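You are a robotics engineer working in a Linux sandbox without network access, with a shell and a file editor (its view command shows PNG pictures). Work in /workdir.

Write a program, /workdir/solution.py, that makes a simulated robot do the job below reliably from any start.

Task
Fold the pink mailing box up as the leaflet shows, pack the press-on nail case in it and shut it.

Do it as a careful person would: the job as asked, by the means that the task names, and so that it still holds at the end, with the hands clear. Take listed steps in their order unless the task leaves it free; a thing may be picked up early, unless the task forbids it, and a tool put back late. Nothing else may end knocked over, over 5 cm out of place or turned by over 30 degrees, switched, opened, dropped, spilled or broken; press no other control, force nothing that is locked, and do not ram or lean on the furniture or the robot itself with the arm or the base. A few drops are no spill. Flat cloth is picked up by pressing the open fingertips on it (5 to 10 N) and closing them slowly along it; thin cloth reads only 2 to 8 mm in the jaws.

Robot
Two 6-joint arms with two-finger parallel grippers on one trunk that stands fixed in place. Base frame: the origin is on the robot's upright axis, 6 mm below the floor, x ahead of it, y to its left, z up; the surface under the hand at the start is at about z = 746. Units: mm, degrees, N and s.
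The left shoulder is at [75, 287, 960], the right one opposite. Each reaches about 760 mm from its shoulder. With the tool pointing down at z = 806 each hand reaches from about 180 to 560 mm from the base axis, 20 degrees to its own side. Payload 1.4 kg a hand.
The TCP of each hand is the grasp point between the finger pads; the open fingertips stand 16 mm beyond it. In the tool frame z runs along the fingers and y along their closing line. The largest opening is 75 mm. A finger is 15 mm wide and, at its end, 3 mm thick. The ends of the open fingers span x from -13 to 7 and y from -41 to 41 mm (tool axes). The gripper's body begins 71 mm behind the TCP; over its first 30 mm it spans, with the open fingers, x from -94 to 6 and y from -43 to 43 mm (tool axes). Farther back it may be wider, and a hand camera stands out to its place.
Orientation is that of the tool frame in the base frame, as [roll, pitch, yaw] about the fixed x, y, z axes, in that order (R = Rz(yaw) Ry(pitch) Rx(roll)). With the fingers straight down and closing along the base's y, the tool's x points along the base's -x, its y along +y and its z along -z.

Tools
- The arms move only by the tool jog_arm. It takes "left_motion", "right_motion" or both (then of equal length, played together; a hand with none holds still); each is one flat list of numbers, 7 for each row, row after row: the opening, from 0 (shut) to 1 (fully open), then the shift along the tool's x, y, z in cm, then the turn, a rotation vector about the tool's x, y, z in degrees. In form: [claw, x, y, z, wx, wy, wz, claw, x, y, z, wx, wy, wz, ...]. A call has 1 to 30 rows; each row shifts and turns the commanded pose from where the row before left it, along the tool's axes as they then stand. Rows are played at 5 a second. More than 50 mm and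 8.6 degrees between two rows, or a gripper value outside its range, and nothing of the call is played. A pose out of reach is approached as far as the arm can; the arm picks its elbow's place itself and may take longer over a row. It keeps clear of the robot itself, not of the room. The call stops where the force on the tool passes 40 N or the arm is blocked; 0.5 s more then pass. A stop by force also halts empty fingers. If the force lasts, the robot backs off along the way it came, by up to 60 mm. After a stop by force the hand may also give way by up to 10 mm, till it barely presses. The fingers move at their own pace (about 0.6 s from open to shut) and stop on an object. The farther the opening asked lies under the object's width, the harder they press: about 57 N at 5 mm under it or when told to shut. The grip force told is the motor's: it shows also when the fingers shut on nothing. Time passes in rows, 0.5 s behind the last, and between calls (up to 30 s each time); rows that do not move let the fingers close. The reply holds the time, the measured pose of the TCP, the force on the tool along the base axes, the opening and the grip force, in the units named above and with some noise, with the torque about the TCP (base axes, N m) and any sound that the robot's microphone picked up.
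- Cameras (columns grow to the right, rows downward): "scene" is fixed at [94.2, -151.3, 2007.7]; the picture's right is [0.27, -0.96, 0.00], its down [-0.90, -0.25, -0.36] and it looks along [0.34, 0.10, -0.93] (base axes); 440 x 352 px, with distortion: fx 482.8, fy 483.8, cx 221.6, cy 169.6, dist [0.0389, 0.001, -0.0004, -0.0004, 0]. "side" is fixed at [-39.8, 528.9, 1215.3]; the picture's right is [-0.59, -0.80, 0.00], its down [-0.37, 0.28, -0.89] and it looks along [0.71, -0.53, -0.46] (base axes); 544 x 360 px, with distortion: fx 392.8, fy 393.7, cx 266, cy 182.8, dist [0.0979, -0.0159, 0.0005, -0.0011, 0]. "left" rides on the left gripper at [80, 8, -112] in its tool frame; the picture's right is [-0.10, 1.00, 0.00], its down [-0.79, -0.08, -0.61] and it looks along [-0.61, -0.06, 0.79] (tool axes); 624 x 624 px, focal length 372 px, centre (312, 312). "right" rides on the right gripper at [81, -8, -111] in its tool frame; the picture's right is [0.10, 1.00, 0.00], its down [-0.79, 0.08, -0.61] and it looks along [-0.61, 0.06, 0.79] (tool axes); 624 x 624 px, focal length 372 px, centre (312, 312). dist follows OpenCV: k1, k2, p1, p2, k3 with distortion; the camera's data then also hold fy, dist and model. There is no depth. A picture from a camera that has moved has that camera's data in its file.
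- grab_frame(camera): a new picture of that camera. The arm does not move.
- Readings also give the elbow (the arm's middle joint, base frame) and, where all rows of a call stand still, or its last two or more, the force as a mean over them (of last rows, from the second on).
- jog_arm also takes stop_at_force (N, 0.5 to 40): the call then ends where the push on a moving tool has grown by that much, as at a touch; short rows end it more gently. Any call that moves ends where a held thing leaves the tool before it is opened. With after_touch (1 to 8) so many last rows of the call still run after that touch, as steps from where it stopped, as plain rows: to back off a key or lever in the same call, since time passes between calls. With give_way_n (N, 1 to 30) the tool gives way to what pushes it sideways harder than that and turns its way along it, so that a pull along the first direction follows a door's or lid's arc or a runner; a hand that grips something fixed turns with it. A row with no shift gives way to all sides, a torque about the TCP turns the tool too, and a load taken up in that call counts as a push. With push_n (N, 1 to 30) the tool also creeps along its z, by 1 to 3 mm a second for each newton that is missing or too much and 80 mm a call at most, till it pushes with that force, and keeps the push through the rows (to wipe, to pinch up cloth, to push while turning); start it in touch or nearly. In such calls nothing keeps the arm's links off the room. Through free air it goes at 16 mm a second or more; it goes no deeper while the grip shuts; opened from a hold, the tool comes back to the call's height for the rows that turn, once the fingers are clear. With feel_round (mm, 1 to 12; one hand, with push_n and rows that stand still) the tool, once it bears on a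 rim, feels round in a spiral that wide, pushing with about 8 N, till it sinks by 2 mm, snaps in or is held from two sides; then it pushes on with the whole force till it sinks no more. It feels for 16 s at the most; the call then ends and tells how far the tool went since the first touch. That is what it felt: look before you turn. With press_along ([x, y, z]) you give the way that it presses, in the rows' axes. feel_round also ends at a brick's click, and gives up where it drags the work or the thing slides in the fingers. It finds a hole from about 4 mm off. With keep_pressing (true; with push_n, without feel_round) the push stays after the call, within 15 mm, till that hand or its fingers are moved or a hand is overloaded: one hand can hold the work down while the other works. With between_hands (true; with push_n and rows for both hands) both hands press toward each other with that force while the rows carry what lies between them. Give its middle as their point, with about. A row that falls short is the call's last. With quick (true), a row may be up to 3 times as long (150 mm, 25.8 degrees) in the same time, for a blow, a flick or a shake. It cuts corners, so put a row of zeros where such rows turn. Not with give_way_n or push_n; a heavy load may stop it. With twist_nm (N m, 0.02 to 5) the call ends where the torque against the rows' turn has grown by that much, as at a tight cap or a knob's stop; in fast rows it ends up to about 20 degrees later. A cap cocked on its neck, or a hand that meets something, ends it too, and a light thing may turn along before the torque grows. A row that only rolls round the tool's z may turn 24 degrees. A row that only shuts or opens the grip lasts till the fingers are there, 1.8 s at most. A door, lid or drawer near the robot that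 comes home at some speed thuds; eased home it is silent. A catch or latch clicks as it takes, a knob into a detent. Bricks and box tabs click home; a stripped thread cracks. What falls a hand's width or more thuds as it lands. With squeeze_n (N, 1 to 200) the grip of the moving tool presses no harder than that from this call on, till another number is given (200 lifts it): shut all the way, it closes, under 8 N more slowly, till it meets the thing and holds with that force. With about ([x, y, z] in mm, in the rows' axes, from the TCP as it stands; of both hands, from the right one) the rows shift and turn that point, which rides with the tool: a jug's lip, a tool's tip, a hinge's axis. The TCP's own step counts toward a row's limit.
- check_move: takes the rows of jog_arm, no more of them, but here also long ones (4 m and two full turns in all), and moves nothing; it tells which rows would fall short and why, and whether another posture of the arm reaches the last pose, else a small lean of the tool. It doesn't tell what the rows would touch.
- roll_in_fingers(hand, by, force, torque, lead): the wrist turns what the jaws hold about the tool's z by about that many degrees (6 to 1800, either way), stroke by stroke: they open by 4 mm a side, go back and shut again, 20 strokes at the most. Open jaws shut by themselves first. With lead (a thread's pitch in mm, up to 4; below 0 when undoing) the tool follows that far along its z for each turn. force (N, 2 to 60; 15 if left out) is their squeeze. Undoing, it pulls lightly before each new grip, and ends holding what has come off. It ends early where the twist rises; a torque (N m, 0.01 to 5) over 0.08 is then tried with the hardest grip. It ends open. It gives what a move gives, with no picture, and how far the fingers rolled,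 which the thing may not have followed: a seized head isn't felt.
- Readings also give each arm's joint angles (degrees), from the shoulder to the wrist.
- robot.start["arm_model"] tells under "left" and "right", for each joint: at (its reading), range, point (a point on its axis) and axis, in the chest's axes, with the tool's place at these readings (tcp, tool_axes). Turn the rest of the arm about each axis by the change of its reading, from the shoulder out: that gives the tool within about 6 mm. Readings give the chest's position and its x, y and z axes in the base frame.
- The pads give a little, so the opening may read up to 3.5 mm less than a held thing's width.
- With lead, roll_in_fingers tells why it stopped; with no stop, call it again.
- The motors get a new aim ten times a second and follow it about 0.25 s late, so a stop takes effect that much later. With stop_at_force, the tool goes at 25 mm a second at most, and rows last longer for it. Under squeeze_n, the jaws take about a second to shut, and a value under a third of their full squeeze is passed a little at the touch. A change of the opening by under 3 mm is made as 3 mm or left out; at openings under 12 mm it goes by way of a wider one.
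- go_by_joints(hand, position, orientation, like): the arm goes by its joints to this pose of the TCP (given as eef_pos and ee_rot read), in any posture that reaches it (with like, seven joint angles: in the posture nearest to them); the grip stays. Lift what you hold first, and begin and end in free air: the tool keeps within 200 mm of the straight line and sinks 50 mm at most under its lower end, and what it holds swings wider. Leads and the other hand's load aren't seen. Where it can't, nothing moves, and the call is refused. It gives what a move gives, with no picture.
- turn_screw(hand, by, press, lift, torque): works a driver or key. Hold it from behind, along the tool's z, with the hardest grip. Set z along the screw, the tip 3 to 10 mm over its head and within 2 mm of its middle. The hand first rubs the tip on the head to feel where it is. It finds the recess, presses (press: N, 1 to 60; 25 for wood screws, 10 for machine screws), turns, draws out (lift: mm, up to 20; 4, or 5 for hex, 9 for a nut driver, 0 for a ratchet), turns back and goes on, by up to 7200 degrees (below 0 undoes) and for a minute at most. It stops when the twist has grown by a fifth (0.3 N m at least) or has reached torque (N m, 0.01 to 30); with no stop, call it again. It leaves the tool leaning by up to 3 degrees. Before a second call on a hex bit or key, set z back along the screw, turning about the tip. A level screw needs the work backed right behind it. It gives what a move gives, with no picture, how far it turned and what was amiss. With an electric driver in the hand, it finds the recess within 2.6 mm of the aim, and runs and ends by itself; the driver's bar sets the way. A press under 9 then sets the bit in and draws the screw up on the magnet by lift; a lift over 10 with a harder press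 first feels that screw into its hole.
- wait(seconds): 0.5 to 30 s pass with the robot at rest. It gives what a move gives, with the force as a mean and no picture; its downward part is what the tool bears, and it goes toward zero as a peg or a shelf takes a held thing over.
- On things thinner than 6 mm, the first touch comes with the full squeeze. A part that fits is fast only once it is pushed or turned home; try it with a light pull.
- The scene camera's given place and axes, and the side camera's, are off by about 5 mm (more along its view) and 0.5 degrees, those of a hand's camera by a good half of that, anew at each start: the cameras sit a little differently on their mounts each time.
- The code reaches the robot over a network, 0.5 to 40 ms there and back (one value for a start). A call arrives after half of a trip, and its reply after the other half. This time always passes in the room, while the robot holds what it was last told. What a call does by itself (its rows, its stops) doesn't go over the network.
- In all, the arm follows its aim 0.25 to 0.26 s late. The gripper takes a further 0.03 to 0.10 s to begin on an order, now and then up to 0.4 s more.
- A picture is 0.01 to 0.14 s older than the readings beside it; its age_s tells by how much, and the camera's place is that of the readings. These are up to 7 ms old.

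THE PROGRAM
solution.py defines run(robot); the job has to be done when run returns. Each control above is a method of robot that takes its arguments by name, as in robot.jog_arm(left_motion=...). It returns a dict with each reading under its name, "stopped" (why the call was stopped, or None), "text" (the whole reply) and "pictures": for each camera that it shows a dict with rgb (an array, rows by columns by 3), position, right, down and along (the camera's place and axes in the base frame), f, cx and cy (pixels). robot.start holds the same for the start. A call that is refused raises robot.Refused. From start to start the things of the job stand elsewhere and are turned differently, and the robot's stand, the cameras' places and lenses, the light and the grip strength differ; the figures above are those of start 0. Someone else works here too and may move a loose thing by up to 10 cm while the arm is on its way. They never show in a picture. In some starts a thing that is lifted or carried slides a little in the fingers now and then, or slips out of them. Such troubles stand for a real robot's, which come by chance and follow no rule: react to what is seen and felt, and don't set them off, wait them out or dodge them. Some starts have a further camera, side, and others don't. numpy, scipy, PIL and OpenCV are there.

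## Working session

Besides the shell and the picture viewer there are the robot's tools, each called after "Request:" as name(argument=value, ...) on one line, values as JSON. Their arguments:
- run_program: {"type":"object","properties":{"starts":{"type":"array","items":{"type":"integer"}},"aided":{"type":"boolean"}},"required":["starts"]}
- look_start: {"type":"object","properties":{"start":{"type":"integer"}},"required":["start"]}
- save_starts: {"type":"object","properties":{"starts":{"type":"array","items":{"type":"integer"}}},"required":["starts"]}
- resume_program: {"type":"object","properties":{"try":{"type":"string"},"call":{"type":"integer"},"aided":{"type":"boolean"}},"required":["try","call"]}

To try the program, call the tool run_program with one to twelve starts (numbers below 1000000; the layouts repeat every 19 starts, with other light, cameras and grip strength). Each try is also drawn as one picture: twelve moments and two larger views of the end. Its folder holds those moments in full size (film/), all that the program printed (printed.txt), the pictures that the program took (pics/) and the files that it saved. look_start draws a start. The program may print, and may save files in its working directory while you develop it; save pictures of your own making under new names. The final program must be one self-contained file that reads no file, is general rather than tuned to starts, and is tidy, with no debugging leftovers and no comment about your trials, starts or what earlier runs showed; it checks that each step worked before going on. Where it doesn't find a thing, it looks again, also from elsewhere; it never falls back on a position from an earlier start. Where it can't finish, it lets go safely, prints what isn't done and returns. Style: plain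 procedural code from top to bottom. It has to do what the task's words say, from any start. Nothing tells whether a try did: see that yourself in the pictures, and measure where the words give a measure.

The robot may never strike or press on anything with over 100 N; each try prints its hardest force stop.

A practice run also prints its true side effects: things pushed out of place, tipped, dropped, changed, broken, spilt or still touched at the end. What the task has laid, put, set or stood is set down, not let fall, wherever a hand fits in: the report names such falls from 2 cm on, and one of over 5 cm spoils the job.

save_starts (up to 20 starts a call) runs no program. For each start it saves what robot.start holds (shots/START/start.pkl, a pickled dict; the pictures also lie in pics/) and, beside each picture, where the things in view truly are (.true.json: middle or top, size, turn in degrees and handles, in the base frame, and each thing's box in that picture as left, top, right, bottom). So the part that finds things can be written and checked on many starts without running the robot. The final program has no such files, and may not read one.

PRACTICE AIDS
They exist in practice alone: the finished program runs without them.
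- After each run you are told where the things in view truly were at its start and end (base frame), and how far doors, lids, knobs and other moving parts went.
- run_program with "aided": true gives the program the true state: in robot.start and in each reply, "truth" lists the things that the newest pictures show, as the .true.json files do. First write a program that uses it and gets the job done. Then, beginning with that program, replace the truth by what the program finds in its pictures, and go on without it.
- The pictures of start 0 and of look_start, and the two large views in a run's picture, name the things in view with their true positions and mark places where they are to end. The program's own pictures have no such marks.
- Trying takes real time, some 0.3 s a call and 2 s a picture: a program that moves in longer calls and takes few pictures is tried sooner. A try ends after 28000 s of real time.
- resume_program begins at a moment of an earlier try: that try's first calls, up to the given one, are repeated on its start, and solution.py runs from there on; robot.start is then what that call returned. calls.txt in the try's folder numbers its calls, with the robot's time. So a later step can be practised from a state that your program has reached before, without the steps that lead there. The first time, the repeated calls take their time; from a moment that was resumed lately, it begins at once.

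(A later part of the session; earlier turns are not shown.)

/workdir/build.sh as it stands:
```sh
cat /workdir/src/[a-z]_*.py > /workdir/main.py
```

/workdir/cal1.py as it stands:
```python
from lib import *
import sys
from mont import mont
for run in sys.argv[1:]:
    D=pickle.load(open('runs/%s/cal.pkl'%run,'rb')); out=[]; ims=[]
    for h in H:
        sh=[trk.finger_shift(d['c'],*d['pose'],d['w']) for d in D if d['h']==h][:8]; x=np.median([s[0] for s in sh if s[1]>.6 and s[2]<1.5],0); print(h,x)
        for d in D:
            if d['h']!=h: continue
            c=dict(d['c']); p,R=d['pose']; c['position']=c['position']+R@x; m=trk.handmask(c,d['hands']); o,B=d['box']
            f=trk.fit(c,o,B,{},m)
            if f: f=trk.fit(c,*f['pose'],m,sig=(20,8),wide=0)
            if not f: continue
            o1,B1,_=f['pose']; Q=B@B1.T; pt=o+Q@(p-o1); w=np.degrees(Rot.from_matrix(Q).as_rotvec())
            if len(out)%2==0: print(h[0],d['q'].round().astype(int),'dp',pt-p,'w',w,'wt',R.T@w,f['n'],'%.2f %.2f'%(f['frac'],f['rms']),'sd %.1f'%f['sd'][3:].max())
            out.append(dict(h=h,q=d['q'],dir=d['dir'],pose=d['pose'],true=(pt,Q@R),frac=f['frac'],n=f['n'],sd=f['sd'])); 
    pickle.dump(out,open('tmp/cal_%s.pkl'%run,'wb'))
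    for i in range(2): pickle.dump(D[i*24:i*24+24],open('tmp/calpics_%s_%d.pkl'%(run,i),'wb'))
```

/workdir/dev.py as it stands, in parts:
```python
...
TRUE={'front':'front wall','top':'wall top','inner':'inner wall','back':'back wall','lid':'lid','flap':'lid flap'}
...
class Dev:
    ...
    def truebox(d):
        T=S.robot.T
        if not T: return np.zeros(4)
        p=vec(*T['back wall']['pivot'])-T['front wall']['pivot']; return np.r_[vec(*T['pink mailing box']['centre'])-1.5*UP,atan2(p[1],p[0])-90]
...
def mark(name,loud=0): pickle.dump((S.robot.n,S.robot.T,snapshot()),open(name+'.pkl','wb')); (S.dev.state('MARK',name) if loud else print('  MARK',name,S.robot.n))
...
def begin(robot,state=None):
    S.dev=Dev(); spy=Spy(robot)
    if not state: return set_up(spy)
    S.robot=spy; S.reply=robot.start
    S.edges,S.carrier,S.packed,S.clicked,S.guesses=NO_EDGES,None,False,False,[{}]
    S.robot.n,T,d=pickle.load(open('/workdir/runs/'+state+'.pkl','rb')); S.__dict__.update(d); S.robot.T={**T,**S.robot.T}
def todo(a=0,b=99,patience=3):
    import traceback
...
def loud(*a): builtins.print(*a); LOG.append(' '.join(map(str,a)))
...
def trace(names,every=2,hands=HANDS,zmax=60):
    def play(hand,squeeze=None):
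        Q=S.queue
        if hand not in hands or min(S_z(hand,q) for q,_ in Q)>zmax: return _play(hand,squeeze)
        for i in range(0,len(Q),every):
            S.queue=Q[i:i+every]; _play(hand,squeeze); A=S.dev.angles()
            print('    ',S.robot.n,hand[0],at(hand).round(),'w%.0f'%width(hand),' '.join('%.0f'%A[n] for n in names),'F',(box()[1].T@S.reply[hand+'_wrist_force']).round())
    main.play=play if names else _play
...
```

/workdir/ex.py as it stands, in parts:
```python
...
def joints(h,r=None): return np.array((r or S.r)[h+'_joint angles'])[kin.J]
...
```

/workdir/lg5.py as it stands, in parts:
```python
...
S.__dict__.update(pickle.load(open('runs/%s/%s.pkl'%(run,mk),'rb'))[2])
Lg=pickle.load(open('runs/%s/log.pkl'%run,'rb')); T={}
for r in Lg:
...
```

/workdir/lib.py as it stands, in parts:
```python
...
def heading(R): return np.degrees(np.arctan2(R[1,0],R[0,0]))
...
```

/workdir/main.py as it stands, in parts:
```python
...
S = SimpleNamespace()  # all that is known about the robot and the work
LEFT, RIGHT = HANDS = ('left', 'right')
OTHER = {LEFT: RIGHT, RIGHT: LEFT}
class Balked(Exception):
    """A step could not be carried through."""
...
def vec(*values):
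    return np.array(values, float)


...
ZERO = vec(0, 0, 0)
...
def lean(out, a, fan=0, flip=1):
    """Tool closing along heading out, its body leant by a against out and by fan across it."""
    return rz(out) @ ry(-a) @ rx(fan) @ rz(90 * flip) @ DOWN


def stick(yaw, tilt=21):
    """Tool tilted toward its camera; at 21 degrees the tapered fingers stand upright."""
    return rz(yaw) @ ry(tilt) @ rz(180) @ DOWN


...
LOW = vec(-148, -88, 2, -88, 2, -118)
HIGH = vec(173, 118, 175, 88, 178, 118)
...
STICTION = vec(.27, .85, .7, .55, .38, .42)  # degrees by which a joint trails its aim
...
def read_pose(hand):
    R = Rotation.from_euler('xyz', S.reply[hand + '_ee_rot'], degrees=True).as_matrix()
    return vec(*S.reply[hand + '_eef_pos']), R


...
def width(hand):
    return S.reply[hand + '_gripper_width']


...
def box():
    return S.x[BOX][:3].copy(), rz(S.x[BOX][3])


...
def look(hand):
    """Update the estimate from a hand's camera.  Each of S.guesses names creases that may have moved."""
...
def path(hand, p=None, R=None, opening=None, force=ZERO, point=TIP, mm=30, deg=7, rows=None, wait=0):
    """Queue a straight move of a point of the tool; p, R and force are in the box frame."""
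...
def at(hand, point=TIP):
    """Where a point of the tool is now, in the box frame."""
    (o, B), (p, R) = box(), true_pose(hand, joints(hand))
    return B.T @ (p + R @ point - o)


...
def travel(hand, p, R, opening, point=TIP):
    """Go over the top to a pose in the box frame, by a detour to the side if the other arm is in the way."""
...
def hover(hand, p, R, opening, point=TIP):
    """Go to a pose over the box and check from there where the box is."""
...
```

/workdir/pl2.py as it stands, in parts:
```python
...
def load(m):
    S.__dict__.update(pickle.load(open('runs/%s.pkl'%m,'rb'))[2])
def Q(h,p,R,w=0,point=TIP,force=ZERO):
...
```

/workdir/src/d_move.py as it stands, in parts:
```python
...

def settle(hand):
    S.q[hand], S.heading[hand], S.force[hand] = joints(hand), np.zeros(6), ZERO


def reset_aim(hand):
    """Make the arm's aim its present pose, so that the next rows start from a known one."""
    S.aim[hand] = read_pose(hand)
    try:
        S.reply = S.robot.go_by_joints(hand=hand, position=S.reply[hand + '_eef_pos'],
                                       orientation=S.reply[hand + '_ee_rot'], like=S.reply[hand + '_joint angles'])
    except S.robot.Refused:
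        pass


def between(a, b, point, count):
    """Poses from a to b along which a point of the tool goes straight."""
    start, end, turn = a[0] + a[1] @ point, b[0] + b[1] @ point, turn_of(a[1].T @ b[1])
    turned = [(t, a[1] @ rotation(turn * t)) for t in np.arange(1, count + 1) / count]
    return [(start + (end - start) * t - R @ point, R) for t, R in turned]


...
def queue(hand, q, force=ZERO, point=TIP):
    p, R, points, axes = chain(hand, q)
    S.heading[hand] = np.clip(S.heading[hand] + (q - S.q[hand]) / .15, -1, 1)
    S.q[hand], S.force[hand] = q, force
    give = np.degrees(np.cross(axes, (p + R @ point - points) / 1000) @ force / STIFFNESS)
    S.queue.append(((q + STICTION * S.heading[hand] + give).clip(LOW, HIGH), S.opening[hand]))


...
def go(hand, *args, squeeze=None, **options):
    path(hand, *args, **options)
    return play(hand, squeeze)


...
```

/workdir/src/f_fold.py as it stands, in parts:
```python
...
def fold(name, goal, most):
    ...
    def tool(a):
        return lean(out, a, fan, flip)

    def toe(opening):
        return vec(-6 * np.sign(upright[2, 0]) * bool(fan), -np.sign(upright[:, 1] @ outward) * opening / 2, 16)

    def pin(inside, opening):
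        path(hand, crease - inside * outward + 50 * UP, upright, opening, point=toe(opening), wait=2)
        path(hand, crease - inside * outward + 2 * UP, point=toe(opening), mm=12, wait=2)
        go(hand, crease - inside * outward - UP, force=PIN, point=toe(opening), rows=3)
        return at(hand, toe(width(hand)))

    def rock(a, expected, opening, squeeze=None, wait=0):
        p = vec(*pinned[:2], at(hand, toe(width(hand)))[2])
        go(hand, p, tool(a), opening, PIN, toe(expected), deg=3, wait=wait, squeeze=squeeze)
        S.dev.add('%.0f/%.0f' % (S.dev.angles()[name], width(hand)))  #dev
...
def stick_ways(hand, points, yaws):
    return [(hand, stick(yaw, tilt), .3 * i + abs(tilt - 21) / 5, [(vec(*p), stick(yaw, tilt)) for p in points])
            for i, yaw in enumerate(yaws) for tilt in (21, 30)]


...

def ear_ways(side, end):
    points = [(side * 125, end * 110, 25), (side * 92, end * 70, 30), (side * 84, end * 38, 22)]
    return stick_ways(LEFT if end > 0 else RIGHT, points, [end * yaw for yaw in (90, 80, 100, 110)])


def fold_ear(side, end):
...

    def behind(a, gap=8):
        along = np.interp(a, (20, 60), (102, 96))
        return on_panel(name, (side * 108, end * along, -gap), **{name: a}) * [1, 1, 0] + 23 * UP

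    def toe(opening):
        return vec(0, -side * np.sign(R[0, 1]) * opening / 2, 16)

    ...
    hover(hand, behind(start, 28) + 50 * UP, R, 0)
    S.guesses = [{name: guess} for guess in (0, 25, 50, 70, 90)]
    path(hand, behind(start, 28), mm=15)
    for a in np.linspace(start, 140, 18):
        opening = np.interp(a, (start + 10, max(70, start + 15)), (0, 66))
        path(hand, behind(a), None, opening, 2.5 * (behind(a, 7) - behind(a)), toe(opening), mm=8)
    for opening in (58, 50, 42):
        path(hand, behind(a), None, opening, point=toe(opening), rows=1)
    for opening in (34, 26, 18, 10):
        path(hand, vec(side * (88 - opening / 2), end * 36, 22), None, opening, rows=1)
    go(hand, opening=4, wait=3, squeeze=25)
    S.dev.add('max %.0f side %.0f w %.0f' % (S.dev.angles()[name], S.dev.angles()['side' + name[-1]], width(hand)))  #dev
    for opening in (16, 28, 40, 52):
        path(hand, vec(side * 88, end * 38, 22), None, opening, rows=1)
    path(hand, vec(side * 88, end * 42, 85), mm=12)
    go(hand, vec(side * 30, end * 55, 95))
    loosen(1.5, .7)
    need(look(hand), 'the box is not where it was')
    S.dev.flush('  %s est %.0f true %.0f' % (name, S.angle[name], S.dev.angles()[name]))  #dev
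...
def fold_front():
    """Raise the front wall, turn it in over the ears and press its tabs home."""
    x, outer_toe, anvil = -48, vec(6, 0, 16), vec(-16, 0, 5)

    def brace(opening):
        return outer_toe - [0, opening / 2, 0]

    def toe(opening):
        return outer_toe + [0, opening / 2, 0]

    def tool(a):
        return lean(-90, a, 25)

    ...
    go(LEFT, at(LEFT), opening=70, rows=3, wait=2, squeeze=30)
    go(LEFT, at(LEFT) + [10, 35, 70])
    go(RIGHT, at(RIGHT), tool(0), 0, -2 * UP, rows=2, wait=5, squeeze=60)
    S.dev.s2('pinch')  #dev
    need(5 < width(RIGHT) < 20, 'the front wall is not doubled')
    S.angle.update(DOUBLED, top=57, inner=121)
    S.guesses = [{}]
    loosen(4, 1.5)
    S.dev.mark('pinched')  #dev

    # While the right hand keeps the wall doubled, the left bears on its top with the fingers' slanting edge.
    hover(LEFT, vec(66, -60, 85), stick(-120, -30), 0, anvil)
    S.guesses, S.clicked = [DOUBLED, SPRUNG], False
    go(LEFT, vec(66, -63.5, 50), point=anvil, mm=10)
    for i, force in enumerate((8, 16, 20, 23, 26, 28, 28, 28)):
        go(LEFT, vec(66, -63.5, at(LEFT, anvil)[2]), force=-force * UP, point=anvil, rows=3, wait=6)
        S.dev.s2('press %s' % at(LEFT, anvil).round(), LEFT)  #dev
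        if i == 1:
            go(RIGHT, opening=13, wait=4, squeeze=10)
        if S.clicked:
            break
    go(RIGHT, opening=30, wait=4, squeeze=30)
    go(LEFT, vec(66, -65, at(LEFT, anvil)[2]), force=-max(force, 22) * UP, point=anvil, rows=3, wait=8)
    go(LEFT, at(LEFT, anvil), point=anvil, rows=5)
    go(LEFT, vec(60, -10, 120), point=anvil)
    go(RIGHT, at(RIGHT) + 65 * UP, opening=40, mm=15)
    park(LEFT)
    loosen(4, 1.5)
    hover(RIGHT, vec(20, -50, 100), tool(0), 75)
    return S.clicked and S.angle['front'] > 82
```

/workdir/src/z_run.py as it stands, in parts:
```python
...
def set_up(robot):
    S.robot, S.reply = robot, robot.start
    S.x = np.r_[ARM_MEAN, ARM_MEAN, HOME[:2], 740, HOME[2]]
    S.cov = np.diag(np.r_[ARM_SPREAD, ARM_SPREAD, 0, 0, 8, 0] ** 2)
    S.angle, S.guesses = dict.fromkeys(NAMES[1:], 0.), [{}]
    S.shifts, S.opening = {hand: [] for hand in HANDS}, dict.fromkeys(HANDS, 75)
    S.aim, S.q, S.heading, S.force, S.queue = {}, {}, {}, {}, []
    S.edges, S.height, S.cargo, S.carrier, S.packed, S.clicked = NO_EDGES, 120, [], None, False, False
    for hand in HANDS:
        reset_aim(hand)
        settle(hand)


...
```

```bash
cd /workdir && python - <<'E'
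s=open('src/f_fold.py').read()
a=s.index("    def behind(a, gap=8):"); b=s.index("    for opening in (34, 26, 18, 10):")
s=s[:a]+'''    def toe(opening):
        return vec(0, -side * np.sign(R[0, 1]) * opening / 2, 16)

    corner = vec(side, end, 1)
    hover(hand, corner * [123, 110, 70], R, 0)
    S.guesses = [{name: guess} for guess in (0, 25, 50, 70, 90)]
    for x, y, opening, push, rows in ((123, 110, 0, (0, 0), 4), (98, 110, 0, (0, 0), 2), (82, 110, 0, (3, 0), 2),
                                      (77, 110, 16, (3, 0), 1), (72, 109, 30, (3, 1), 1), (67, 106, 44, (3, 2), 1),
                                      (63, 88, 60, (1, 4), 3), (63, 66, 60, (0, 4), 3), (62, 45, 60, (-2, 3), 3),
                                      (62, 45, 51, (-2, 2), 1), (62, 44, 42, (0, 0), 1)):
        path(hand, corner * [x, y, 23], None, opening, -corner * [*push, 0], toe(opening), rows=rows)
'''+s[b:]
open('src/f_fold.py','w').write(s)
E
sh build.sh; cat > solution.py <<'E'
import sys; sys.path.insert(0,'/workdir')
from dev import *
@guard
def run(robot):
    begin(robot,'057_start9/s6'); trace(['sideL','bearL','sideR','bearR'],hands=[LEFT]); todo(7,8,patience=0); trace([]); todo(8,patience=0)
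E
```

```text
(no output)
```

Request:
resume_program(try="057_start9", call=125, aided=true)

```text
start 9: the program ran to its end; ended at 377 s after 80 calls; force stops 0; side effects: none; picture: runs/061_start9/film.png
truly, at the start (base frame, mm): pink mailing box middle [426.0, -8.0, 732.0], turned 30.0 degrees; press-on nail case middle [610.0, -260.0, 741.0], turned 13.0 degrees; pink mailing box inside top [425.0, -6.0, 733.0], turned 30.0 degrees; pink mailing box lid middle [337.0, 145.0, 732.0], turned to 0.0 degrees (shut 90.0, open 0.0); pink mailing box back wall middle [380.0, 71.0, 732.0], turned to -0.0 degrees (shut 90.0, open 0.0); pink mailing box left lid wing middle [251.0, 98.0, 732.0], turned to 0.0 degrees (shut 90.0, open 0.0); pink mailing box left back ear middle [287.0, 16.0, 732.0], turned to 0.0 degrees (shut 90.0, open 0.0); pink mailing box lid flap middle [297.0, 215.0, 732.0], turned to 0.0 degrees (shut 90.0, open 0.0); pink mailing box left side middle [332.0, -62.0, 732.0], turned to 0.0 degrees (shut 90.0, open 0.0); pink mailing box right lid wing middle [421.0, 196.0, 732.0], turned to 0.0 degrees (shut 90.0, open 0.0); pink mailing box right back ear middle [474.0, 124.0, 732.0], turned to 0.0 degrees (shut 90.0, open 0.0); pink mailing box right side middle [519.0, 47.0, 732.0], turned to 0.0 degrees (shut 90.0, open 0.0); pink mailing box front wall middle [471.0, -86.0, 732.0], turned to -0.0 degrees (shut 90.0, open 0.0); pink mailing box left front ear middle [379.0, -142.0, 732.0], turned to -0.0 degrees (shut 90.0, open 0.0); pink mailing box wall top middle [484.0, -108.0, 732.0], turned to -0.0 degrees (shut 90.0, open 0.0); pink mailing box right front ear middle [566.0, -34.0, 732.0], turned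 to -0.0 degrees (shut 90.0, open 0.0)
truly, at the end (base frame, mm): pink mailing box middle [387.0, -7.0, 732.0], turned 6.0 degrees; press-on nail case middle [610.0, -260.0, 741.0], turned 13.0 degrees; pink mailing box inside top [387.0, -5.0, 733.0], turned 6.0 degrees; pink mailing box lid flap middle [359.0, 249.0, 732.0], turned to 0.0 degrees (shut 90.0, open 0.0); pink mailing box left lid wing middle [270.0, 160.0, 732.0], turned to 0.1 degrees (shut 90.0, open 0.0); pink mailing box lid middle [367.0, 168.0, 732.0], turned to 0.0 degrees (shut 90.0, open 0.0); pink mailing box left front ear middle [305.0, -109.0, 752.0], turned to -0.7 degrees (shut 90.0, open 0.0); pink mailing box inner wall middle [402.0, -146.0, 732.0], turned to 0.0 degrees (shut 90.0, open 0.0); pink mailing box right lid wing middle [465.0, 182.0, 732.0], turned to 0.0 degrees (shut 90.0, open 0.0); pink mailing box left back ear middle [291.0, 73.0, 754.0], turned to 13.6 degrees (shut 90.0, open 0.0); pink mailing box wall top middle [400.0, -122.0, 732.0], turned to 0.0 degrees (shut 90.0, open 0.0); pink mailing box back wall middle [377.0, 83.0, 732.0], turned to -0.0 degrees (shut 90.0, open 0.0); pink mailing box front wall middle [397.0, -97.0, 732.0], turned to 0.0 degrees (shut 90.0, open 0.0); pink mailing box right back ear middle [455.0, 87.0, 756.0], turned to 33.4 degrees (shut 90.0, open 0.0); pink mailing box right front ear middle [488.0, -89.0, 753.0], turned to 0.2 degrees (shut 90.0, open 0.0); pink mailing box left side middle [295.0, -17.0, 753.0], turned to 74.4 degrees (shut 90.0, open 0.0)
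truly, parts that move: pink mailing box lid turns from 90 (shut) to 0 (open) degrees: 0 at the start, 0 to 0.3 on the way, 0 at the end; pink mailing box back wall turns from 90 (shut) to 0 (open) degrees: -0 at the start, -0.3 to -0 on the way, -0 at the end; pink mailing box left lid wing turns from 90 (shut) to 0 (open) degrees: 0 at the start, 0 to 0.1 on the way, 0.1 at the end; pink mailing box left back ear turns from 90 (shut) to 0 (open) degrees: 0 at the start, -0.7 to 28.4 on the way, 13.6 at the end; pink mailing box lid flap turns from 90 (shut) to 0 (open) degrees: 0 at the start, 0 to 0 on the way, 0 at the end; pink mailing box left side turns from 90 (shut) to 0 (open) degrees: 0 at the start, 0 to 90.2 on the way, 74.4 at the end; pink mailing box right lid wing turns from 90 (shut) to 0 (open) degrees: 0 at the start, 0 to 0 on the way, 0 at the end; pink mailing box right back ear turns from 90 (shut) to 0 (open) degrees: 0 at the start, 0 to 68 on the way, 33.4 at the end
Trouble with the back ears: the box is not where it was
Trouble with the front ears: it does not look done
```

```bash
cd /workdir && cat runs/061*/dev.txt | cut -c1-200
```

```text
  low score 7 (-2)
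     133 l [-125.  113.   43.] w0 74 -1 78 0 F [0. 0. 1.]
     134 l [-125.  112.   20.] w0 74 -1 78 0 F [-0.  1.  1.]
     135 l [-100.  110.   22.] w0 74 1 78 0 F [-2.  1.  0.]
     136 l [-72. 107.  25.] w0 85 28 78 0 F [-3.  1.  1.]
     137 l [-70.  99.  27.] w30 82 22 78 0 F [ 0.  0. -1.]
     138 l [-69.  73.  33.] w60 76 14 78 0 F [-1.  1.  1.]
     139 l [-81.  71.  27.] w60 59 14 78 0 F [-1.  4.  1.]
     140 l [-83.  42.  32.] w60 59 14 78 0 F [-1.  3.  1.]
     141 l [-89.  28.  31.] w60 59 14 78 0 F [-1.  1. -0.]
     142 l [-98.  21.  27.] w60 59 14 78 0 F [-1.  1.  1.]
     143 l [-86.  38.  23.] w44 63 14 78 0 F [-1.  2.  1.]
     144 l [-80.  36.  22.] w28 82 14 78 0 F [-0. -1.  0.]
     145 l [-87.  36.  22.] w12 86 14 78 0 F [ 2. -1. -0.]
  stop 147 stopped in row 2 (left hand): the held thing left the tool; the commanded pose is now the measured one
     148 l [-88.  35.  23.] w5 90 14 78 0 F [-1.  0. -0.]
     149 l [-88.  35.  23.] w5 90 14 78 0 F [-1. -0.  0.]
     150 l [-88.  38.  22.] w28 76 14 78 0 F [ 1. -1.  0.]
     151 l [-89.  39.  22.] w52 75 14 78 0 F [ 1. -1. -1.]
     152 l [-87.  37.  45.] w52 75 14 78 0 F [ 1. -1. -2.]
     153 l [-88.  40.  66.] w52 75 14 78 0 F [ 1. -0. -1.]
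     154 l [-87.  41.  88.] w52 75 14 78 0 F [-0.  0. -1.]
     155 l [-51.  51.  90.] w52 75 14 78 0 F [-2.  2. -0.]
     156 l [-32.  55.  93.] w52 75 14 78 0 F [-2.  1. -0.]
  bearL est 13 true 14  max 14 side 90 w 5
     160 l [121. 113.  44.] w0 75 14 78 0 F [-2.  1.  2.]
     161 l [122. 113.  20.] w0 75 14 78 0 F [-0.  1.  1.]
     162 l [ 97. 110.  22.] w0 75 14 78 1 F [ 4.  0. -0.]
     163 l [ 66. 112.  20.] w0 75 14 95 24 F [ 4. -1.  1.]
     164 l [ 64. 113.  18.] w30 75 14 94 34 F [-1.  2.  0.]
     165 l [70. 97. 20.] w60 75 14 90 54 F [-3.  1.  0.]
     166 l [84. 73. 25.] w60 74 14 83 68 F [-3.  2.  1.]
     167 l [91. 52. 29.] w60 74 14 80 48 F [-2.  2.  1.]
     168 l [99. 38. 31.] w60 74 14 79 41 F [-3.  2.  1.]
     169 l [109.  24.  35.] w60 74 14 78 34 F [0. 0. 0.]
     170 l [87. 42. 24.] w44 74 14 79 39 F [ 3. -2. -1.]
     171 l [77. 39. 24.] w28 74 14 80 42 F [-2.  1.  0.]
     172 l [82. 36. 21.] w12 74 14 78 33 F [-2.  1.  1.]
     173 l [84. 36. 22.] w7 74 14 78 33 F [-1.  0.  0.]
     174 l [84. 36. 22.] w3 74 14 78 33 F [-1.  1. -1.]
     175 l [88. 38. 21.] w28 74 14 78 33 F [-2.  0.  1.]
     176 l [88. 38. 21.] w52 74 14 79 43 F [-2.  1. -0.]
     177 l [89. 40. 42.] w52 74 14 78 33 F [-1.  0. -1.]
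     178 l [88. 41. 64.] w52 74 14 78 33 F [-0. -1. -1.]
     179 l [88. 42. 86.] w52 74 14 78 33 F [ 1. -1. -1.]
     180 l [50. 50. 92.] w52 74 14 78 33 F [ 3. -1. -0.]
     181 l [31. 55. 96.] w52 74 14 78 33 F [ 2. -1. -1.]
  look 182 l 0.28 65 [-16.7 -21.5  -0.2  -0.   -0.   -9.6]
Trouble with the back ears: the box is not where it was
  trouble #182 [389.  -8. 730.   6.] est [15. 57. -0. 10.] sideL=74(75) bearL=14(13) sideR=78(78) bearR=33(0)
  fearL est -3 true -1  max 33 side 78 w 3 max -1 side 74 w 4
  fearR est -0 true 0  max 0 side 78 w 4
Trouble with the front ears: it does not look done
  trouble #205 [387.  -7. 730.   6.] est [ 5. -1.  0.  0.] sideL=74(74) fearL=-1(-3) bearL=14(14) sideR=78(79) bearR=33(33)
```

```bash
cd /workdir && cat > lg6.py <<'E'
import pickle,sys,numpy as np
from dev import *
run,mk,a,b=sys.argv[1],sys.argv[2],int(sys.argv[3]),int(sys.argv[4])
names=sys.argv[5:]
S.__dict__.update(pickle.load(open('runs/%s.pkl'%mk,'rb'))[2])
Lg=pickle.load(open('runs/%s/log.pkl'%run,'rb')); T={}
S.dev=Dev(); S.robot=SimpleNamespace(T=T)
for r in Lg:
    T.update({t['name'].replace('pink mailing box ',''):t for t in r.get('truth',[])})
    if not a<=r['n']<=b: continue
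    S.reply=r; B=box()[1]
    loud(r['n'],*['%s %s w%.0f F%s'%(h[0],at(h).round(),width(h),(B.T@r[h+'_wrist_force']).round()) for h in HANDS if at(h)[2]<140],S.dev.truebox()[[0,1,3]].round(),' '.join('%.0f'%T[TRUE[n]]['now'] for n in names if TRUE[n] in T),(r['stopped'] or '')[:60])
E
python lg6.py 061_start9 058_start9/held 128 150
```

```text
129 r [ -7. -99.  -0.] w75 F[ 0. -1. 25.] [402.  49.  15.]  
130 r [  -7. -101.    1.] w75 F[ 3.  0. 22.] [402.  49.  15.]  
131 l [-126.  113.   67.] w0 F[1. 0. 1.] r [  -7. -100.    1.] w75 F[ 2.  0. 22.] [402.  49.  15.]  
133 l [-125.  113.   43.] w0 F[0. 0. 1.] r [  -7. -100.    1.] w75 F[ 3.  0. 22.] [402.  49.  15.]  
134 l [-126.  112.   20.] w0 F[-0.  1.  1.] r [  -7. -100.    1.] w75 F[ 3. -0. 21.] [402.  49.  15.]  
135 l [-101.  110.   21.] w0 F[-2.  1.  0.] r [  -7. -100.    1.] w75 F[ 2.  0. 21.] [402.  49.  15.]  
136 l [-73. 107.  25.] w0 F[-3.  1.  1.] r [  -7. -100.    1.] w75 F[ 3. -0. 21.] [402.  49.  15.]  
137 l [-70.  99.  27.] w30 F[ 0.  0. -1.] r [  -7. -100.    1.] w75 F[ 3. -1. 21.] [402.  49.  15.]  
138 l [-69.  73.  33.] w60 F[-1.  1.  1.] r [  -7. -100.    1.] w75 F[ 3. -1. 21.] [402.  49.  15.]  
139 l [-82.  71.  27.] w60 F[-1.  4.  1.] r [  -7. -100.    1.] w75 F[ 3.  1. 21.] [402.  49.  15.]  
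140 l [-84.  41.  32.] w60 F[-1.  3.  1.] r [  -7. -100.    1.] w75 F[ 3.  0. 22.] [402.  49.  15.]  
141 l [-89.  28.  30.] w60 F[-1.  1. -0.] r [  -7. -100.    1.] w75 F[ 2. -1. 21.] [402.  49.  15.]  
142 l [-98.  21.  27.] w60 F[-1.  1.  1.] r [  -7. -100.    1.] w75 F[ 3. -0. 21.] [402.  49.  15.]  
143 l [-87.  38.  22.] w44 F[-1.  2.  1.] r [  -7. -100.    1.] w75 F[ 3. -0. 21.] [402.  49.  15.]  
144 l [-81.  36.  22.] w28 F[-0. -1.  0.] r [  -7. -100.    1.] w75 F[ 3.  0. 21.] [402.  49.  15.]  
145 l [-87.  36.  22.] w12 F[ 2. -1. -0.] r [  -7. -100.    1.] w75 F[ 3.  1. 21.] [402.  49.  15.]  
146 l [-89.  34.  22.] w5 F[-1.  1.  2.] r [ -3. -97.   5.] w75 F[ 1. -1.  5.] [400.  50.  16.]  stopped in row 2 (left hand): the held thing left the tool; 
147 l [-89.  34.  22.] w5 F[-1. -0.  2.] r [ -2. -97.   6.] w75 F[ 0. -0.  4.] [400.  50.  16.]  
148 l [-89.  35.  22.] w5 F[-1.  0. -0.] r [ -2. -97.   6.] w75 F[ 0. -1.  5.] [400.  50.  16.]  
149 l [-89.  35.  22.] w5 F[-1. -0.  0.] r [ -2. -97.   6.] w75 F[ 1. -0.  5.] [400.  50.  16.]  
150 l [-89.  37.  22.] w28 F[ 1. -1.  0.] r [ -2. -97.   6.] w75 F[ 0. -0.  4.] [400.  50.  16.]  
```

```bash
cd /workdir && python - <<'E'
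s=open('src/f_fold.py').read()
a=s.index("    corner = vec(side, end, 1)"); b=s.index("    for opening in (34, 26, 18, 10):")
s=s[:a]+'''    corner = vec(side, end, 1)
    hover(hand, corner * [126, 101, 70], rz(35 * side * end) @ R, 0)
    S.guesses = [{name: guess} for guess in (0, 25, 50, 70, 90)]
    for x, y, turn, opening, push, rows in SWEEP:
        path(hand, corner * [x, y, 21], rz(turn * side * end) @ R, opening, -corner * [*push, 0], toe(opening), rows=rows)
'''+s[b:]
s=s.replace('''def ear_ways(side, end):
    points = [(side * 125, end * 110, 25), (side * 92, end * 70, 30), (side * 84, end * 38, 22)]
    return stick_ways(LEFT if end > 0 else RIGHT, points, [end * yaw for yaw in (90, 80, 100, 110)])
''','''# The sweeping fingertip's way round the back right corner: x, y, turn of the tool, opening, push, rows
SWEEP = ((126, 101, 35, 0, (0, 0), 4), (102, 101, 35, 0, (0, 0), 2), (76, 100, 35, 0, (1.5, 0), 3),
         (71, 95, 32, 14, (1.5, 1), 1), (67, 89, 26, 28, (1, 1.5), 1), (65, 82, 19, 42, (.5, 2), 1),
         (64, 75, 12, 56, (0, 2), 1), (63, 62, 0, 60, (0, 2), 2), (62, 45, 0, 60, (-1, 2), 3),
         (62, 45, 0, 51, (-1, 2), 1), (62, 44, 0, 42, (0, 0), 1))


def ear_ways(side, end):
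    ways = stick_ways(LEFT if end > 0 else RIGHT, [(side * 84, end * 38, 22)], [end * yaw for yaw in (90, 80, 100, 110)])
    for _, R, _, poses in ways:
        poses += [(vec(side * x, end * 101, 21), rz(35 * side * end) @ R) for x in (126, 76)]
    return ways
''')
s=s.replace("go(hand, opening=4, wait=3, squeeze=25)","go(hand, opening=0, wait=3, squeeze=25)")
open('src/f_fold.py','w').write(s)

s=open('src/d_move.py').read()
a=s.index('def settle('); b=s.index('def between(')
s=s[:a]+'''def settle(hand):
    S.q[hand], S.heading[hand], S.force[hand] = joints(hand), np.zeros(6), ZERO


def reset_aims():
    """Make each arm's aim its present pose, so that the next rows start from a known one."""
    for hand in HANDS:
        S.aim[hand] = read_pose(hand)
        try:
            S.reply = S.robot.go_by_joints(hand=hand, position=S.reply[hand + '_eef_pos'],
                                           orientation=S.reply[hand + '_ee_rot'], like=S.reply[hand + '_joint angles'])
        except S.robot.Refused:
            pass


'''+s[b:]
open('src/d_move.py','w').write(s)
E
grep -n "go_by_joints" -r lib.py ex.py steps.py cal1.py | head; sed -n 1,6p runs/057_start9/calls.txt; python - <<'E'
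import pickle
L=pickle.load(open('/workdir/runs/061_start9/log.pkl','rb'))
for r in L:
    if r['n'] in (145,146,147,148): print(r['n'],r['time_s'],r['left_eef_pos'],r['right_eef_pos'],r['right_ee_rot'],r['text'][:0]); 
print([r for r in L if r['n']==147][0]['text'][:300])
L=pickle.load(open('/workdir/runs/057_start9/log.pkl','rb'))
for r in L[:4]: print(r['n'],r['time_s'],r['left_eef_pos'],r['right_eef_pos'])
E
```

```text
lib.py:22:    try: got(S.robot.go_by_joints(hand=h,position=S.r[h+'_eef_pos'],orientation=S.r[h+'_ee_rot'],like=S.r[h+'_joint angles']))
ex.py:29:    got(S.robot.go_by_joints(hand=h,position=S.r[h+'_eef_pos'],orientation=S.r[h+'_ee_rot'],like=S.r[h+'_joint angles']))
1 0.8 s go_by_joints
2 1.5 s go_by_joints
3 3.2 s jog_arm
4 5.3 s jog_arm
5 5.3 s grab_frame
6 9.7 s jog_arm
145 274.7 [308.8, 70.1, 768.0] [416.7, -58.2, 745.7] [176.9, 22.4, -108.3] 
146 277.1 [306.9, 68.9, 767.6] [420.5, -54.2, 749.5] [176.9, 23.7, -108.4] 
147 277.8 [306.8, 68.7, 767.6] [420.7, -54.2, 749.7] [177.0, 23.7, -108.4] 
148 278.5 [307.6, 69.5, 767.7] [420.7, -54.2, 749.7] [177.0, 23.7, -108.4] 
time_s: 277.8
left_eef_pos: [306.8, 68.7, 767.6]
left_ee_rot: [-178.8, 21.8, 109.3]
left_wrist_force: [-0.5, -0.2, 2.1]
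left_torque: [-0.03, -0.07, -0.08]
left_gripper_width: 4.8
left_gripper_force: 4.5
left_joint angles: [40.8, 25.2, 0.0, 127.5, 8.7, 78.3, -28.2]
left_elbow: [159.9, 213.0, 1198.9]

1 0.8 [320.9, 89.8, 943.9] [231.1, -499.7, 967.3]
2 1.5 [320.9, 89.8, 943.9] [231.1, -499.7, 967.3]
3 3.2 [304.5, 300.9, 1019.7] [231.3, -499.5, 967.3]
4 5.3 [303.5, 301.4, 1019.2] [304.8, -297.1, 1019.8]
```

```bash
cd /workdir && python - <<'E'
s=open('src/d_move.py').read()
s=s.replace('''def settle(hand):
    S.q[hand], S.heading[hand], S.force[hand] = joints(hand), np.zeros(6), ZERO
''','''def drop_moves():
    for hand in HANDS:
        S.q[hand], S.heading[hand], S.force[hand] = joints(hand), np.zeros(6), ZERO
        S.last[hand], S.queue = (S.q[hand], S.opening[hand]), []
''')
s=s.replace('''            reset_aim(hand)
            sprung''','''            reset_aims()
            sprung''')
s=s.replace('''                settle(hand)
                raise Balked(f'{hand} hand, {trouble}')
''','''                drop_moves()
                raise Balked(f'{hand} hand, {trouble}')
            S.queue = [S.last[OTHER[hand]]]
            play(OTHER[hand])
''')
s=s.replace('''    S.queue.append(((q + STICTION * S.heading[hand] + give).clip(LOW, HIGH), S.opening[hand]))''','''    S.last[hand] = (q + STICTION * S.heading[hand] + give).clip(LOW, HIGH), S.opening[hand]
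    S.queue.append(S.last[hand])''')
open('src/d_move.py','w').write(s)
s=open('src/z_run.py').read()
s=s.replace('''    for hand in HANDS:
        reset_aim(hand)
        settle(hand)
''','''    reset_aims()
    drop_moves()
''')
s=s.replace("S.aim, S.q, S.heading, S.force, S.queue = {}, {}, {}, {}, []","S.aim, S.last, S.q, S.heading, S.force = {}, {}, {}, {}, {}")
open('src/z_run.py','w').write(s)
s=open('dev.py').read()
s=s.replace("S.robot.T={**T,**S.robot.T}","S.robot.T={**T,**S.robot.T}\n    if 'last' not in d: S.last={h:(S.q[h],S.opening[h]) for h in HANDS}")
open('dev.py','w').write(s)
E
sh build.sh; cat > solution.py <<'E'
import sys; sys.path.insert(0,'/workdir')
from dev import *
@guard
def run(robot):
    begin(robot,'057_start9/s6'); trace(['sideL','bearL','sideR','bearR'],hands=[LEFT]); todo(7,8,patience=0); trace([])
    if not S.dev.troubles: todo(8,patience=0)
E
```

```text
(no output)
```

Request:
resume_program(try="057_start9", call=125, aided=true)

```text
start 9: the program ran to its end; ended at 491 s after 123 calls; force stops 0; side effects: nail box is still touched; nail box front is still touched; nail box inner is still touched; picture: runs/062_start9/film.png
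truly, at the start (base frame, mm): pink mailing box middle [426.0, -8.0, 732.0], turned 30.0 degrees; press-on nail case middle [610.0, -260.0, 741.0], turned 13.0 degrees; pink mailing box inside top [425.0, -6.0, 733.0], turned 30.0 degrees; pink mailing box lid middle [337.0, 145.0, 732.0], turned to 0.0 degrees (shut 90.0, open 0.0); pink mailing box back wall middle [380.0, 71.0, 732.0], turned to -0.0 degrees (shut 90.0, open 0.0); pink mailing box left lid wing middle [251.0, 98.0, 732.0], turned to 0.0 degrees (shut 90.0, open 0.0); pink mailing box left back ear middle [287.0, 16.0, 732.0], turned to 0.0 degrees (shut 90.0, open 0.0); pink mailing box lid flap middle [297.0, 215.0, 732.0], turned to 0.0 degrees (shut 90.0, open 0.0); pink mailing box left side middle [332.0, -62.0, 732.0], turned to 0.0 degrees (shut 90.0, open 0.0); pink mailing box right lid wing middle [421.0, 196.0, 732.0], turned to 0.0 degrees (shut 90.0, open 0.0); pink mailing box right back ear middle [474.0, 124.0, 732.0], turned to 0.0 degrees (shut 90.0, open 0.0); pink mailing box right side middle [519.0, 47.0, 732.0], turned to 0.0 degrees (shut 90.0, open 0.0); pink mailing box front wall middle [471.0, -86.0, 732.0], turned to -0.0 degrees (shut 90.0, open 0.0); pink mailing box left front ear middle [379.0, -142.0, 732.0], turned to -0.0 degrees (shut 90.0, open 0.0); pink mailing box wall top middle [484.0, -108.0, 732.0], turned to -0.0 degrees (shut 90.0, open 0.0); pink mailing box right front ear middle [566.0, -34.0, 732.0], turned to -0.0 degrees (shut 90.0, open 0.0)
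truly, at the end (base frame, mm): pink mailing box middle [402.0, 48.0, 735.0], turned 14.0 degrees; press-on nail case middle [610.0, -260.0, 741.0], turned 13.0 degrees; pink mailing box inside top [401.0, 49.0, 736.0], turned 14.0 degrees; pink mailing box left front ear middle [359.0, -31.0, 756.0], turned to 90.0 degrees (shut 90.0, open 0.0); pink mailing box front wall middle [418.0, -19.0, 757.0], turned to 90.6 degrees (shut 90.0, open 0.0); pink mailing box inner wall middle [416.0, -13.0, 760.0], turned to 120.5 degrees (shut 90.0, open 0.0); pink mailing box left side middle [316.0, 26.0, 754.0], turned to 87.6 degrees (shut 90.0, open 0.0); pink mailing box wall top middle [417.0, -16.0, 780.0], turned to 58.0 degrees (shut 90.0, open 0.0); pink mailing box right front ear middle [475.0, -1.0, 758.0], turned to 90.0 degrees (shut 90.0, open 0.0); pink mailing box right side middle [485.0, 69.0, 759.0], turned to 90.4 degrees (shut 90.0, open 0.0); pink mailing box left back ear middle [324.0, 94.0, 755.0], turned to 94.5 degrees (shut 90.0, open 0.0); pink mailing box right back ear middle [445.0, 125.0, 758.0], turned to 93.3 degrees (shut 90.0, open 0.0); pink mailing box back wall middle [379.0, 136.0, 735.0], turned to 0.7 degrees (shut 90.0, open 0.0); pink mailing box left lid wing middle [262.0, 197.0, 732.0], turned to 0.2 degrees (shut 90.0, open 0.0); pink mailing box lid middle [358.0, 219.0, 735.0], turned to 0.0 degrees (shut 90.0, open 0.0); pink mailing box right lid wing middle [452.0, 246.0, 738.0], turned to 0.0 degrees (shut 90.0, open 0.0)
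truly, parts that move: pink mailing box lid turns from 90 (shut) to 0 (open) degrees: 0 at the start, -0.1 to 0.4 on the way, 0 at the end; pink mailing box back wall turns from 90 (shut) to 0 (open) degrees: -0 at the start, -0.9 to 0.7 on the way, 0.7 at the end; pink mailing box left lid wing turns from 90 (shut) to 0 (open) degrees: 0 at the start, 0 to 0.2 on the way, 0.2 at the end; pink mailing box left back ear turns from 90 (shut) to 0 (open) degrees: 0 at the start, -0.7 to 172 on the way, 94.5 at the end; pink mailing box lid flap turns from 90 (shut) to 0 (open) degrees: 0 at the start, 0 to 0 on the way, 0 at the end; pink mailing box left side turns from 90 (shut) to 0 (open) degrees: 0 at the start, 0 to 90.3 on the way, 87.6 at the end; pink mailing box right lid wing turns from 90 (shut) to 0 (open) degrees: 0 at the start, 0 to 0 on the way, 0 at the end; pink mailing box right back ear turns from 90 (shut) to 0 (open) degrees: 0 at the start, 0 to 172 on the way, 93.3 at the end
Trouble with the front wall: the box is not where it was
```

```bash
cd /workdir && cat runs/062*/dev.txt | grep -v "w52" | cut -c1-200
```

```text
     133 l [-127.  104.   42.] w0 74 -1 78 0 F [1. 0. 1.]
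     134 l [-128.  103.   18.] w0 74 -1 78 0 F [ 1. -0.  2.]
     135 l [-106.  102.   20.] w0 74 5 78 0 F [-3.  1.  2.]
     136 l [-85. 100.  21.] w0 89 20 78 0 F [-2.  2.  2.]
     137 l [-72.  95.  22.] w14 90 46 78 0 F [ 0.  0. -0.]
     138 l [-80.  86.  23.] w41 88 79 78 0 F [1. 0. 0.]
     139 l [-91.  70.  24.] w60 86 109 78 0 F [ 2. -0. -1.]
     140 l [-91.  53.  24.] w60 70 123 78 0 F [-0.  2.  0.]
     141 l [-92.  41.  24.] w60 70 137 78 0 F [-0.  1.  0.]
     142 l [-83.  47.  21.] w45 69 132 78 0 F [-0.  2.  1.]
     143 l [-81.  43.  20.] w29 84 143 78 0 F [ 1. -1. -0.]
     144 l [-86.  42.  20.] w10 90 172 78 0 F [-0.  1.  3.]
     145 l [-86.  43.  20.] w8 90 172 78 0 F [1. 0. 2.]
     146 l [-86.  43.  20.] w8 90 172 78 0 F [2. 0. 1.]
     147 l [-88.  42.  20.] w28 75 150 78 0 F [ 1. -1. -1.]
  bearL est 95 true 95  max 172 side 90 w 8
     157 l [124. 104.  42.] w0 71 95 78 0 F [0. 0. 1.]
     158 l [126. 104.  18.] w0 71 95 78 0 F [-1. -0.  0.]
     159 l [103. 103.  19.] w0 71 95 78 3 F [ 3. -1. -0.]
     160 l [ 84. 101.  21.] w0 71 95 86 19 F [ 3. -1.  0.]
     161 l [72. 99. 19.] w14 71 95 92 39 F [-1.  3. -0.]
     162 l [83. 88. 21.] w42 71 95 88 75 F [-2.  2.  2.]
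     163 l [94. 64. 23.] w60 71 95 86 117 F [-1.  1.  0.]
     164 l [97. 50. 24.] w60 71 95 78 130 F [-2.  2.  0.]
     165 l [97. 37. 24.] w60 71 95 73 143 F [-3.  3.  0.]
     166 l [83. 45. 20.] w44 71 95 70 129 F [ 0. -0. -0.]
     167 l [80. 44. 22.] w25 71 95 82 143 F [-2.  3.  1.]
     168 l [85. 42. 22.] w9 71 95 87 169 F [-1.  2.  0.]
     169 l [84. 41. 22.] w6 71 95 89 172 F [-2.  2.  1.]
     170 l [84. 41. 22.] w6 71 95 89 172 F [-2.  2.  1.]
     171 l [87. 39. 21.] w28 71 95 76 150 F [-0. -0. -0.]
  bearR est 96 true 93  max 172 side 89 w 6
  MARK s7 180
  done the back ears #180 [400.  47. 730.  15.] est [ 6. -0.  0. -1.] sideL=71(70) bearL=95(95) sideR=72(75) bearR=93(96)
  fearL est 95 true 92  max 172 side 89 w 7
  fearR est 90 true 89  max 172 side 89 w 13
  MARK s8 196
  done the front ears #196 [399.  48. 730.  15.] est [ 4. -3.  1.  0.] sideL=70(71) fearL=92(95) bearL=95(95) sideR=74(74) fearR=89(90) bearR=93(96)
  inner r fan20 est 0 true -0 
  inner r fan20 est 20 true 18  [ 1.9 -4.6] 0/51 0/51 L10 0/41 0/40 16/39 43/37
  inner r fan20 est 28 true 27  [ 0.5 -5.7] L1 18/40 18/40 34/38 60/36
  inner r fan20 est 37 true 35  [ 1.9 -4.6] L-1 28/37 28/36 44/35 72/33
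  MARK s9 224
  done the inner wall's crease #224 [399.  46. 730.  15.] est [ 6. -3.  1. -0.] inner=35(37) sideL=70(70) fearL=92(94) bearL=95(95) sideR=74(74) fearR=89(89) bearR=93(95)
  arc w53 F [0. 0. 0.] | 80 8 58 | s 70 74 e 92 89 [400.  46.  15.]
  over 58 w53 F [ 0.  3. -5.] | 92 11 62 | s 72 90 e 102 110 [400.  47.  14.]
  over 54 w53 F [  0.   1. -10.] | 92 11 68 | s 73 90 e 103 110 [400.  47.  14.]
  over 50 w53 F [  0.   1. -10.] | 92 12 74 | s 76 90 e 105 115 [400.  47.  14.]
  over 48 w53 F [  0.   1. -11.] | 92 13 79 | s 78 90 e 106 117 [400.  47.  14.]
  over 46 w53 F [  0.   1. -11.] | 92 13 83 | s 80 90 e 106 117 [400.  47.  14.]
  over 44 w53 F [  0.   1. -11.] | 92 14 89 | s 82 90 e 106 118 [400.  47.  14.]
  over 41 w53 F [  0.   1. -12.] | 92 14 95 | s 85 90 e 104 110 [400.  47.  14.]
  over 21 w53 F [  0.   1. -12.] | 90 13 128 | s 86 90 e 90 90 [400.  47.  14.]
  pinch w13 F [0. 0. 0.] | 91 49 124 | s 87 90 e 90 90 [401.  45.  16.]
  pinch w9 F [ 0.  0. -2.] | 91 57 121 | s 88 90 e 90 90 [402.  48.  14.]
  MARK pinched 245
  look 248 none
Trouble with the front wall: the box is not where it was
  trouble #248 [402.  48. 734.  15.] est [ 1. -5. -2. -0.] front=91(90) top=58(57) inner=120(121) sideL=88(89) fearL=90(90) bearL=94(95) sideR=90(89) fearR=90(90) bearR=93(94)
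```

```bash
cd /workdir && python - <<'E'
s=open('src/f_fold.py').read()
s=s.replace('''    S.dev.mark('pinched')  #dev

    # While the right hand keeps the wall doubled, the left bears on its top with the fingers' slanting edge.
    hover(LEFT, vec(66, -60, 85), stick(-120, -30), 0, anvil)
''','''    S.dev.mark('pinched')  #dev
    return press_tabs_home()


def press_tabs_home():
    """While the right hand keeps the wall doubled, the left bears on its top with the fingers' slanting edge."""
    anvil = vec(-16, 0, 5)
    look(LEFT)
    travel(LEFT, vec(66, -60, 85), stick(-120, -30), 0, anvil)
''')
s=s.replace("x, outer_toe, anvil = -48, vec(6, 0, 16), vec(-16, 0, 5)","x, outer_toe = -48, vec(6, 0, 16)")
s=s.replace("hover(RIGHT, vec(20, -50, 100), tool(0), 75)","hover(RIGHT, vec(20, -50, 100), lean(-90, 0, 25), 75)")
open('src/f_fold.py','w').write(s)
E
sh build.sh; cat > solution.py <<'E'
import sys; sys.path.insert(0,'/workdir')
from dev import *
@guard
def run(robot):
    begin(robot,'062_start9/pinched'); S.dev.verbose=1
    ok=press_tabs_home(); mark('s10',1); S.dev.verbose=0
    if ok: todo(11,patience=0)
E
```

```text
(no output)
```

Request:
resume_program(try="062_start9", call=245, aided=true)

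```text
start 9: the program ran to its end; ended at 528 s after 21 calls; force stops 0; side effects: none; picture: runs/063_start9/film.png
truly, at the start (base frame, mm): pink mailing box middle [426.0, -8.0, 732.0], turned 30.0 degrees; press-on nail case middle [610.0, -260.0, 741.0], turned 13.0 degrees; pink mailing box inside top [425.0, -6.0, 733.0], turned 30.0 degrees; pink mailing box lid middle [337.0, 145.0, 732.0], turned to 0.0 degrees (shut 90.0, open 0.0); pink mailing box back wall middle [380.0, 71.0, 732.0], turned to -0.0 degrees (shut 90.0, open 0.0); pink mailing box left lid wing middle [251.0, 98.0, 732.0], turned to 0.0 degrees (shut 90.0, open 0.0); pink mailing box left back ear middle [287.0, 16.0, 732.0], turned to 0.0 degrees (shut 90.0, open 0.0); pink mailing box lid flap middle [297.0, 215.0, 732.0], turned to 0.0 degrees (shut 90.0, open 0.0); pink mailing box left side middle [332.0, -62.0, 732.0], turned to 0.0 degrees (shut 90.0, open 0.0); pink mailing box right lid wing middle [421.0, 196.0, 732.0], turned to 0.0 degrees (shut 90.0, open 0.0); pink mailing box right back ear middle [474.0, 124.0, 732.0], turned to 0.0 degrees (shut 90.0, open 0.0); pink mailing box right side middle [519.0, 47.0, 732.0], turned to 0.0 degrees (shut 90.0, open 0.0); pink mailing box front wall middle [471.0, -86.0, 732.0], turned to -0.0 degrees (shut 90.0, open 0.0); pink mailing box left front ear middle [379.0, -142.0, 732.0], turned to -0.0 degrees (shut 90.0, open 0.0); pink mailing box wall top middle [484.0, -108.0, 732.0], turned to -0.0 degrees (shut 90.0, open 0.0); pink mailing box right front ear middle [566.0, -34.0, 732.0], turned to -0.0 degrees (shut 90.0, open 0.0)
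truly, at the end (base frame, mm): pink mailing box middle [396.0, 32.0, 732.0], turned 15.0 degrees; press-on nail case middle [610.0, -260.0, 741.0], turned 13.0 degrees; pink mailing box inside top [396.0, 34.0, 733.0], turned 15.0 degrees; pink mailing box inner wall middle [416.0, -40.0, 779.0], turned to 72.6 degrees (shut 90.0, open 0.0); pink mailing box wall top middle [421.0, -59.0, 770.0], turned to 38.1 degrees (shut 90.0, open 0.0); pink mailing box right front ear middle [476.0, -16.0, 758.0], turned to 86.2 degrees (shut 90.0, open 0.0); pink mailing box front wall middle [418.0, -47.0, 749.0], turned to 53.3 degrees (shut 90.0, open 0.0); pink mailing box left front ear middle [352.0, -50.0, 758.0], turned to 86.2 degrees (shut 90.0, open 0.0); pink mailing box right side middle [484.0, 56.0, 753.0], turned to 79.3 degrees (shut 90.0, open 0.0); pink mailing box left side middle [309.0, 8.0, 753.0], turned to 79.3 degrees (shut 90.0, open 0.0); pink mailing box right back ear middle [444.0, 112.0, 757.0], turned to 93.1 degrees (shut 90.0, open 0.0); pink mailing box left back ear middle [315.0, 76.0, 757.0], turned to 94.3 degrees (shut 90.0, open 0.0); pink mailing box back wall middle [372.0, 120.0, 732.0], turned to 0.0 degrees (shut 90.0, open 0.0); pink mailing box lid middle [350.0, 202.0, 732.0], turned to -0.1 degrees (shut 90.0, open 0.0); pink mailing box right lid wing middle [444.0, 230.0, 732.0], turned to 0.7 degrees (shut 90.0, open 0.0); pink mailing box left lid wing middle [255.0, 179.0, 732.0], turned to 0.5 degrees (shut 90.0, open 0.0)
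truly, parts that move: pink mailing box lid turns from 90 (shut) to 0 (open) degrees: 0 at the start, -0.1 to 0.4 on the way, -0.1 at the end; pink mailing box back wall turns from 90 (shut) to 0 (open) degrees: -0 at the start, -0.9 to 0.7 on the way, 0 at the end; pink mailing box left lid wing turns from 90 (shut) to 0 (open) degrees: 0 at the start, 0 to 0.5 on the way, 0.5 at the end; pink mailing box left back ear turns from 90 (shut) to 0 (open) degrees: 0 at the start, -0.7 to 172 on the way, 94.3 at the end; pink mailing box lid flap turns from 90 (shut) to 0 (open) degrees: 0 at the start, 0 to 0 on the way, 0 at the end; pink mailing box left side turns from 90 (shut) to 0 (open) degrees: 0 at the start, 0 to 90.3 on the way, 79.3 at the end; pink mailing box right lid wing turns from 90 (shut) to 0 (open) degrees: 0 at the start, 0 to 0.7 on the way, 0.7 at the end; pink mailing box right back ear turns from 90 (shut) to 0 (open) degrees: 0 at the start, 0 to 172 on the way, 93.1 at the end
MARK s10 #266 [396.  32. 730.  15.] est [ 6.  2.  1. -1.] front=53(53) top=38(31) inner=73(71) sideL=79(66) fearL=86(90) bearL=94(93) sideR=79(79) fearR=86(92) bearR=93(96)
```

```bash
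cd /workdir && cat runs/063*/dev.txt | cut -c1-200
```

```text
  look 246 l 0.87 119 [ 1.   0.2 -0.1  0.1 -0.1 -0.7]
  press [ 64. -63.  46.] w0 F [ 0.  0. -8.] | 91 59 120 | s 88 90 e 90 90 [400.  48.  14.]
  press [ 63. -62.  43.] w0 F [  0.   0. -16.] | 91 60 119 | s 88 90 e 90 90 [400.  48.  14.]
  press [ 63. -62.  41.] w0 F [  0.   0. -20.] | 89 71 104 | s 88 88 e 90 90 [400.  48.  15.]
  press [ 61. -61.  39.] w0 F [  0.   0. -23.] | 89 71 104 | s 88 88 e 90 90 [400.  48.  15.]
  press [ 60. -59.  34.] w0 F [  0.   0. -26.] | 89 71 104 | s 88 88 e 90 90 [400.  48.  15.]
  press [ 60. -59.  33.] w0 F [  0.   0. -28.] | 89 71 104 | s 88 88 e 90 90 [400.  48.  15.]
  press [ 60. -59.  33.] w0 F [  0.   0. -28.] | 89 71 104 | s 88 88 e 90 90 [400.  48.  15.]
  press [ 60. -59.  33.] w0 F [  0.   0. -28.] | 89 71 104 | s 88 88 e 90 90 [400.  48.  15.]
  look 266 r 0.69 150 [ -1.7 -10.3  -0.9  -0.2   0.1   0.5]
MARK s10 #266 [396.  32. 730.  15.] est [ 6.  2.  1. -1.] front=53(53) top=38(31) inner=73(71) sideL=79(66) fearL=86(90) bearL=94(93) sideR=79(79) fearR=86(92) bearR=93(96)
```

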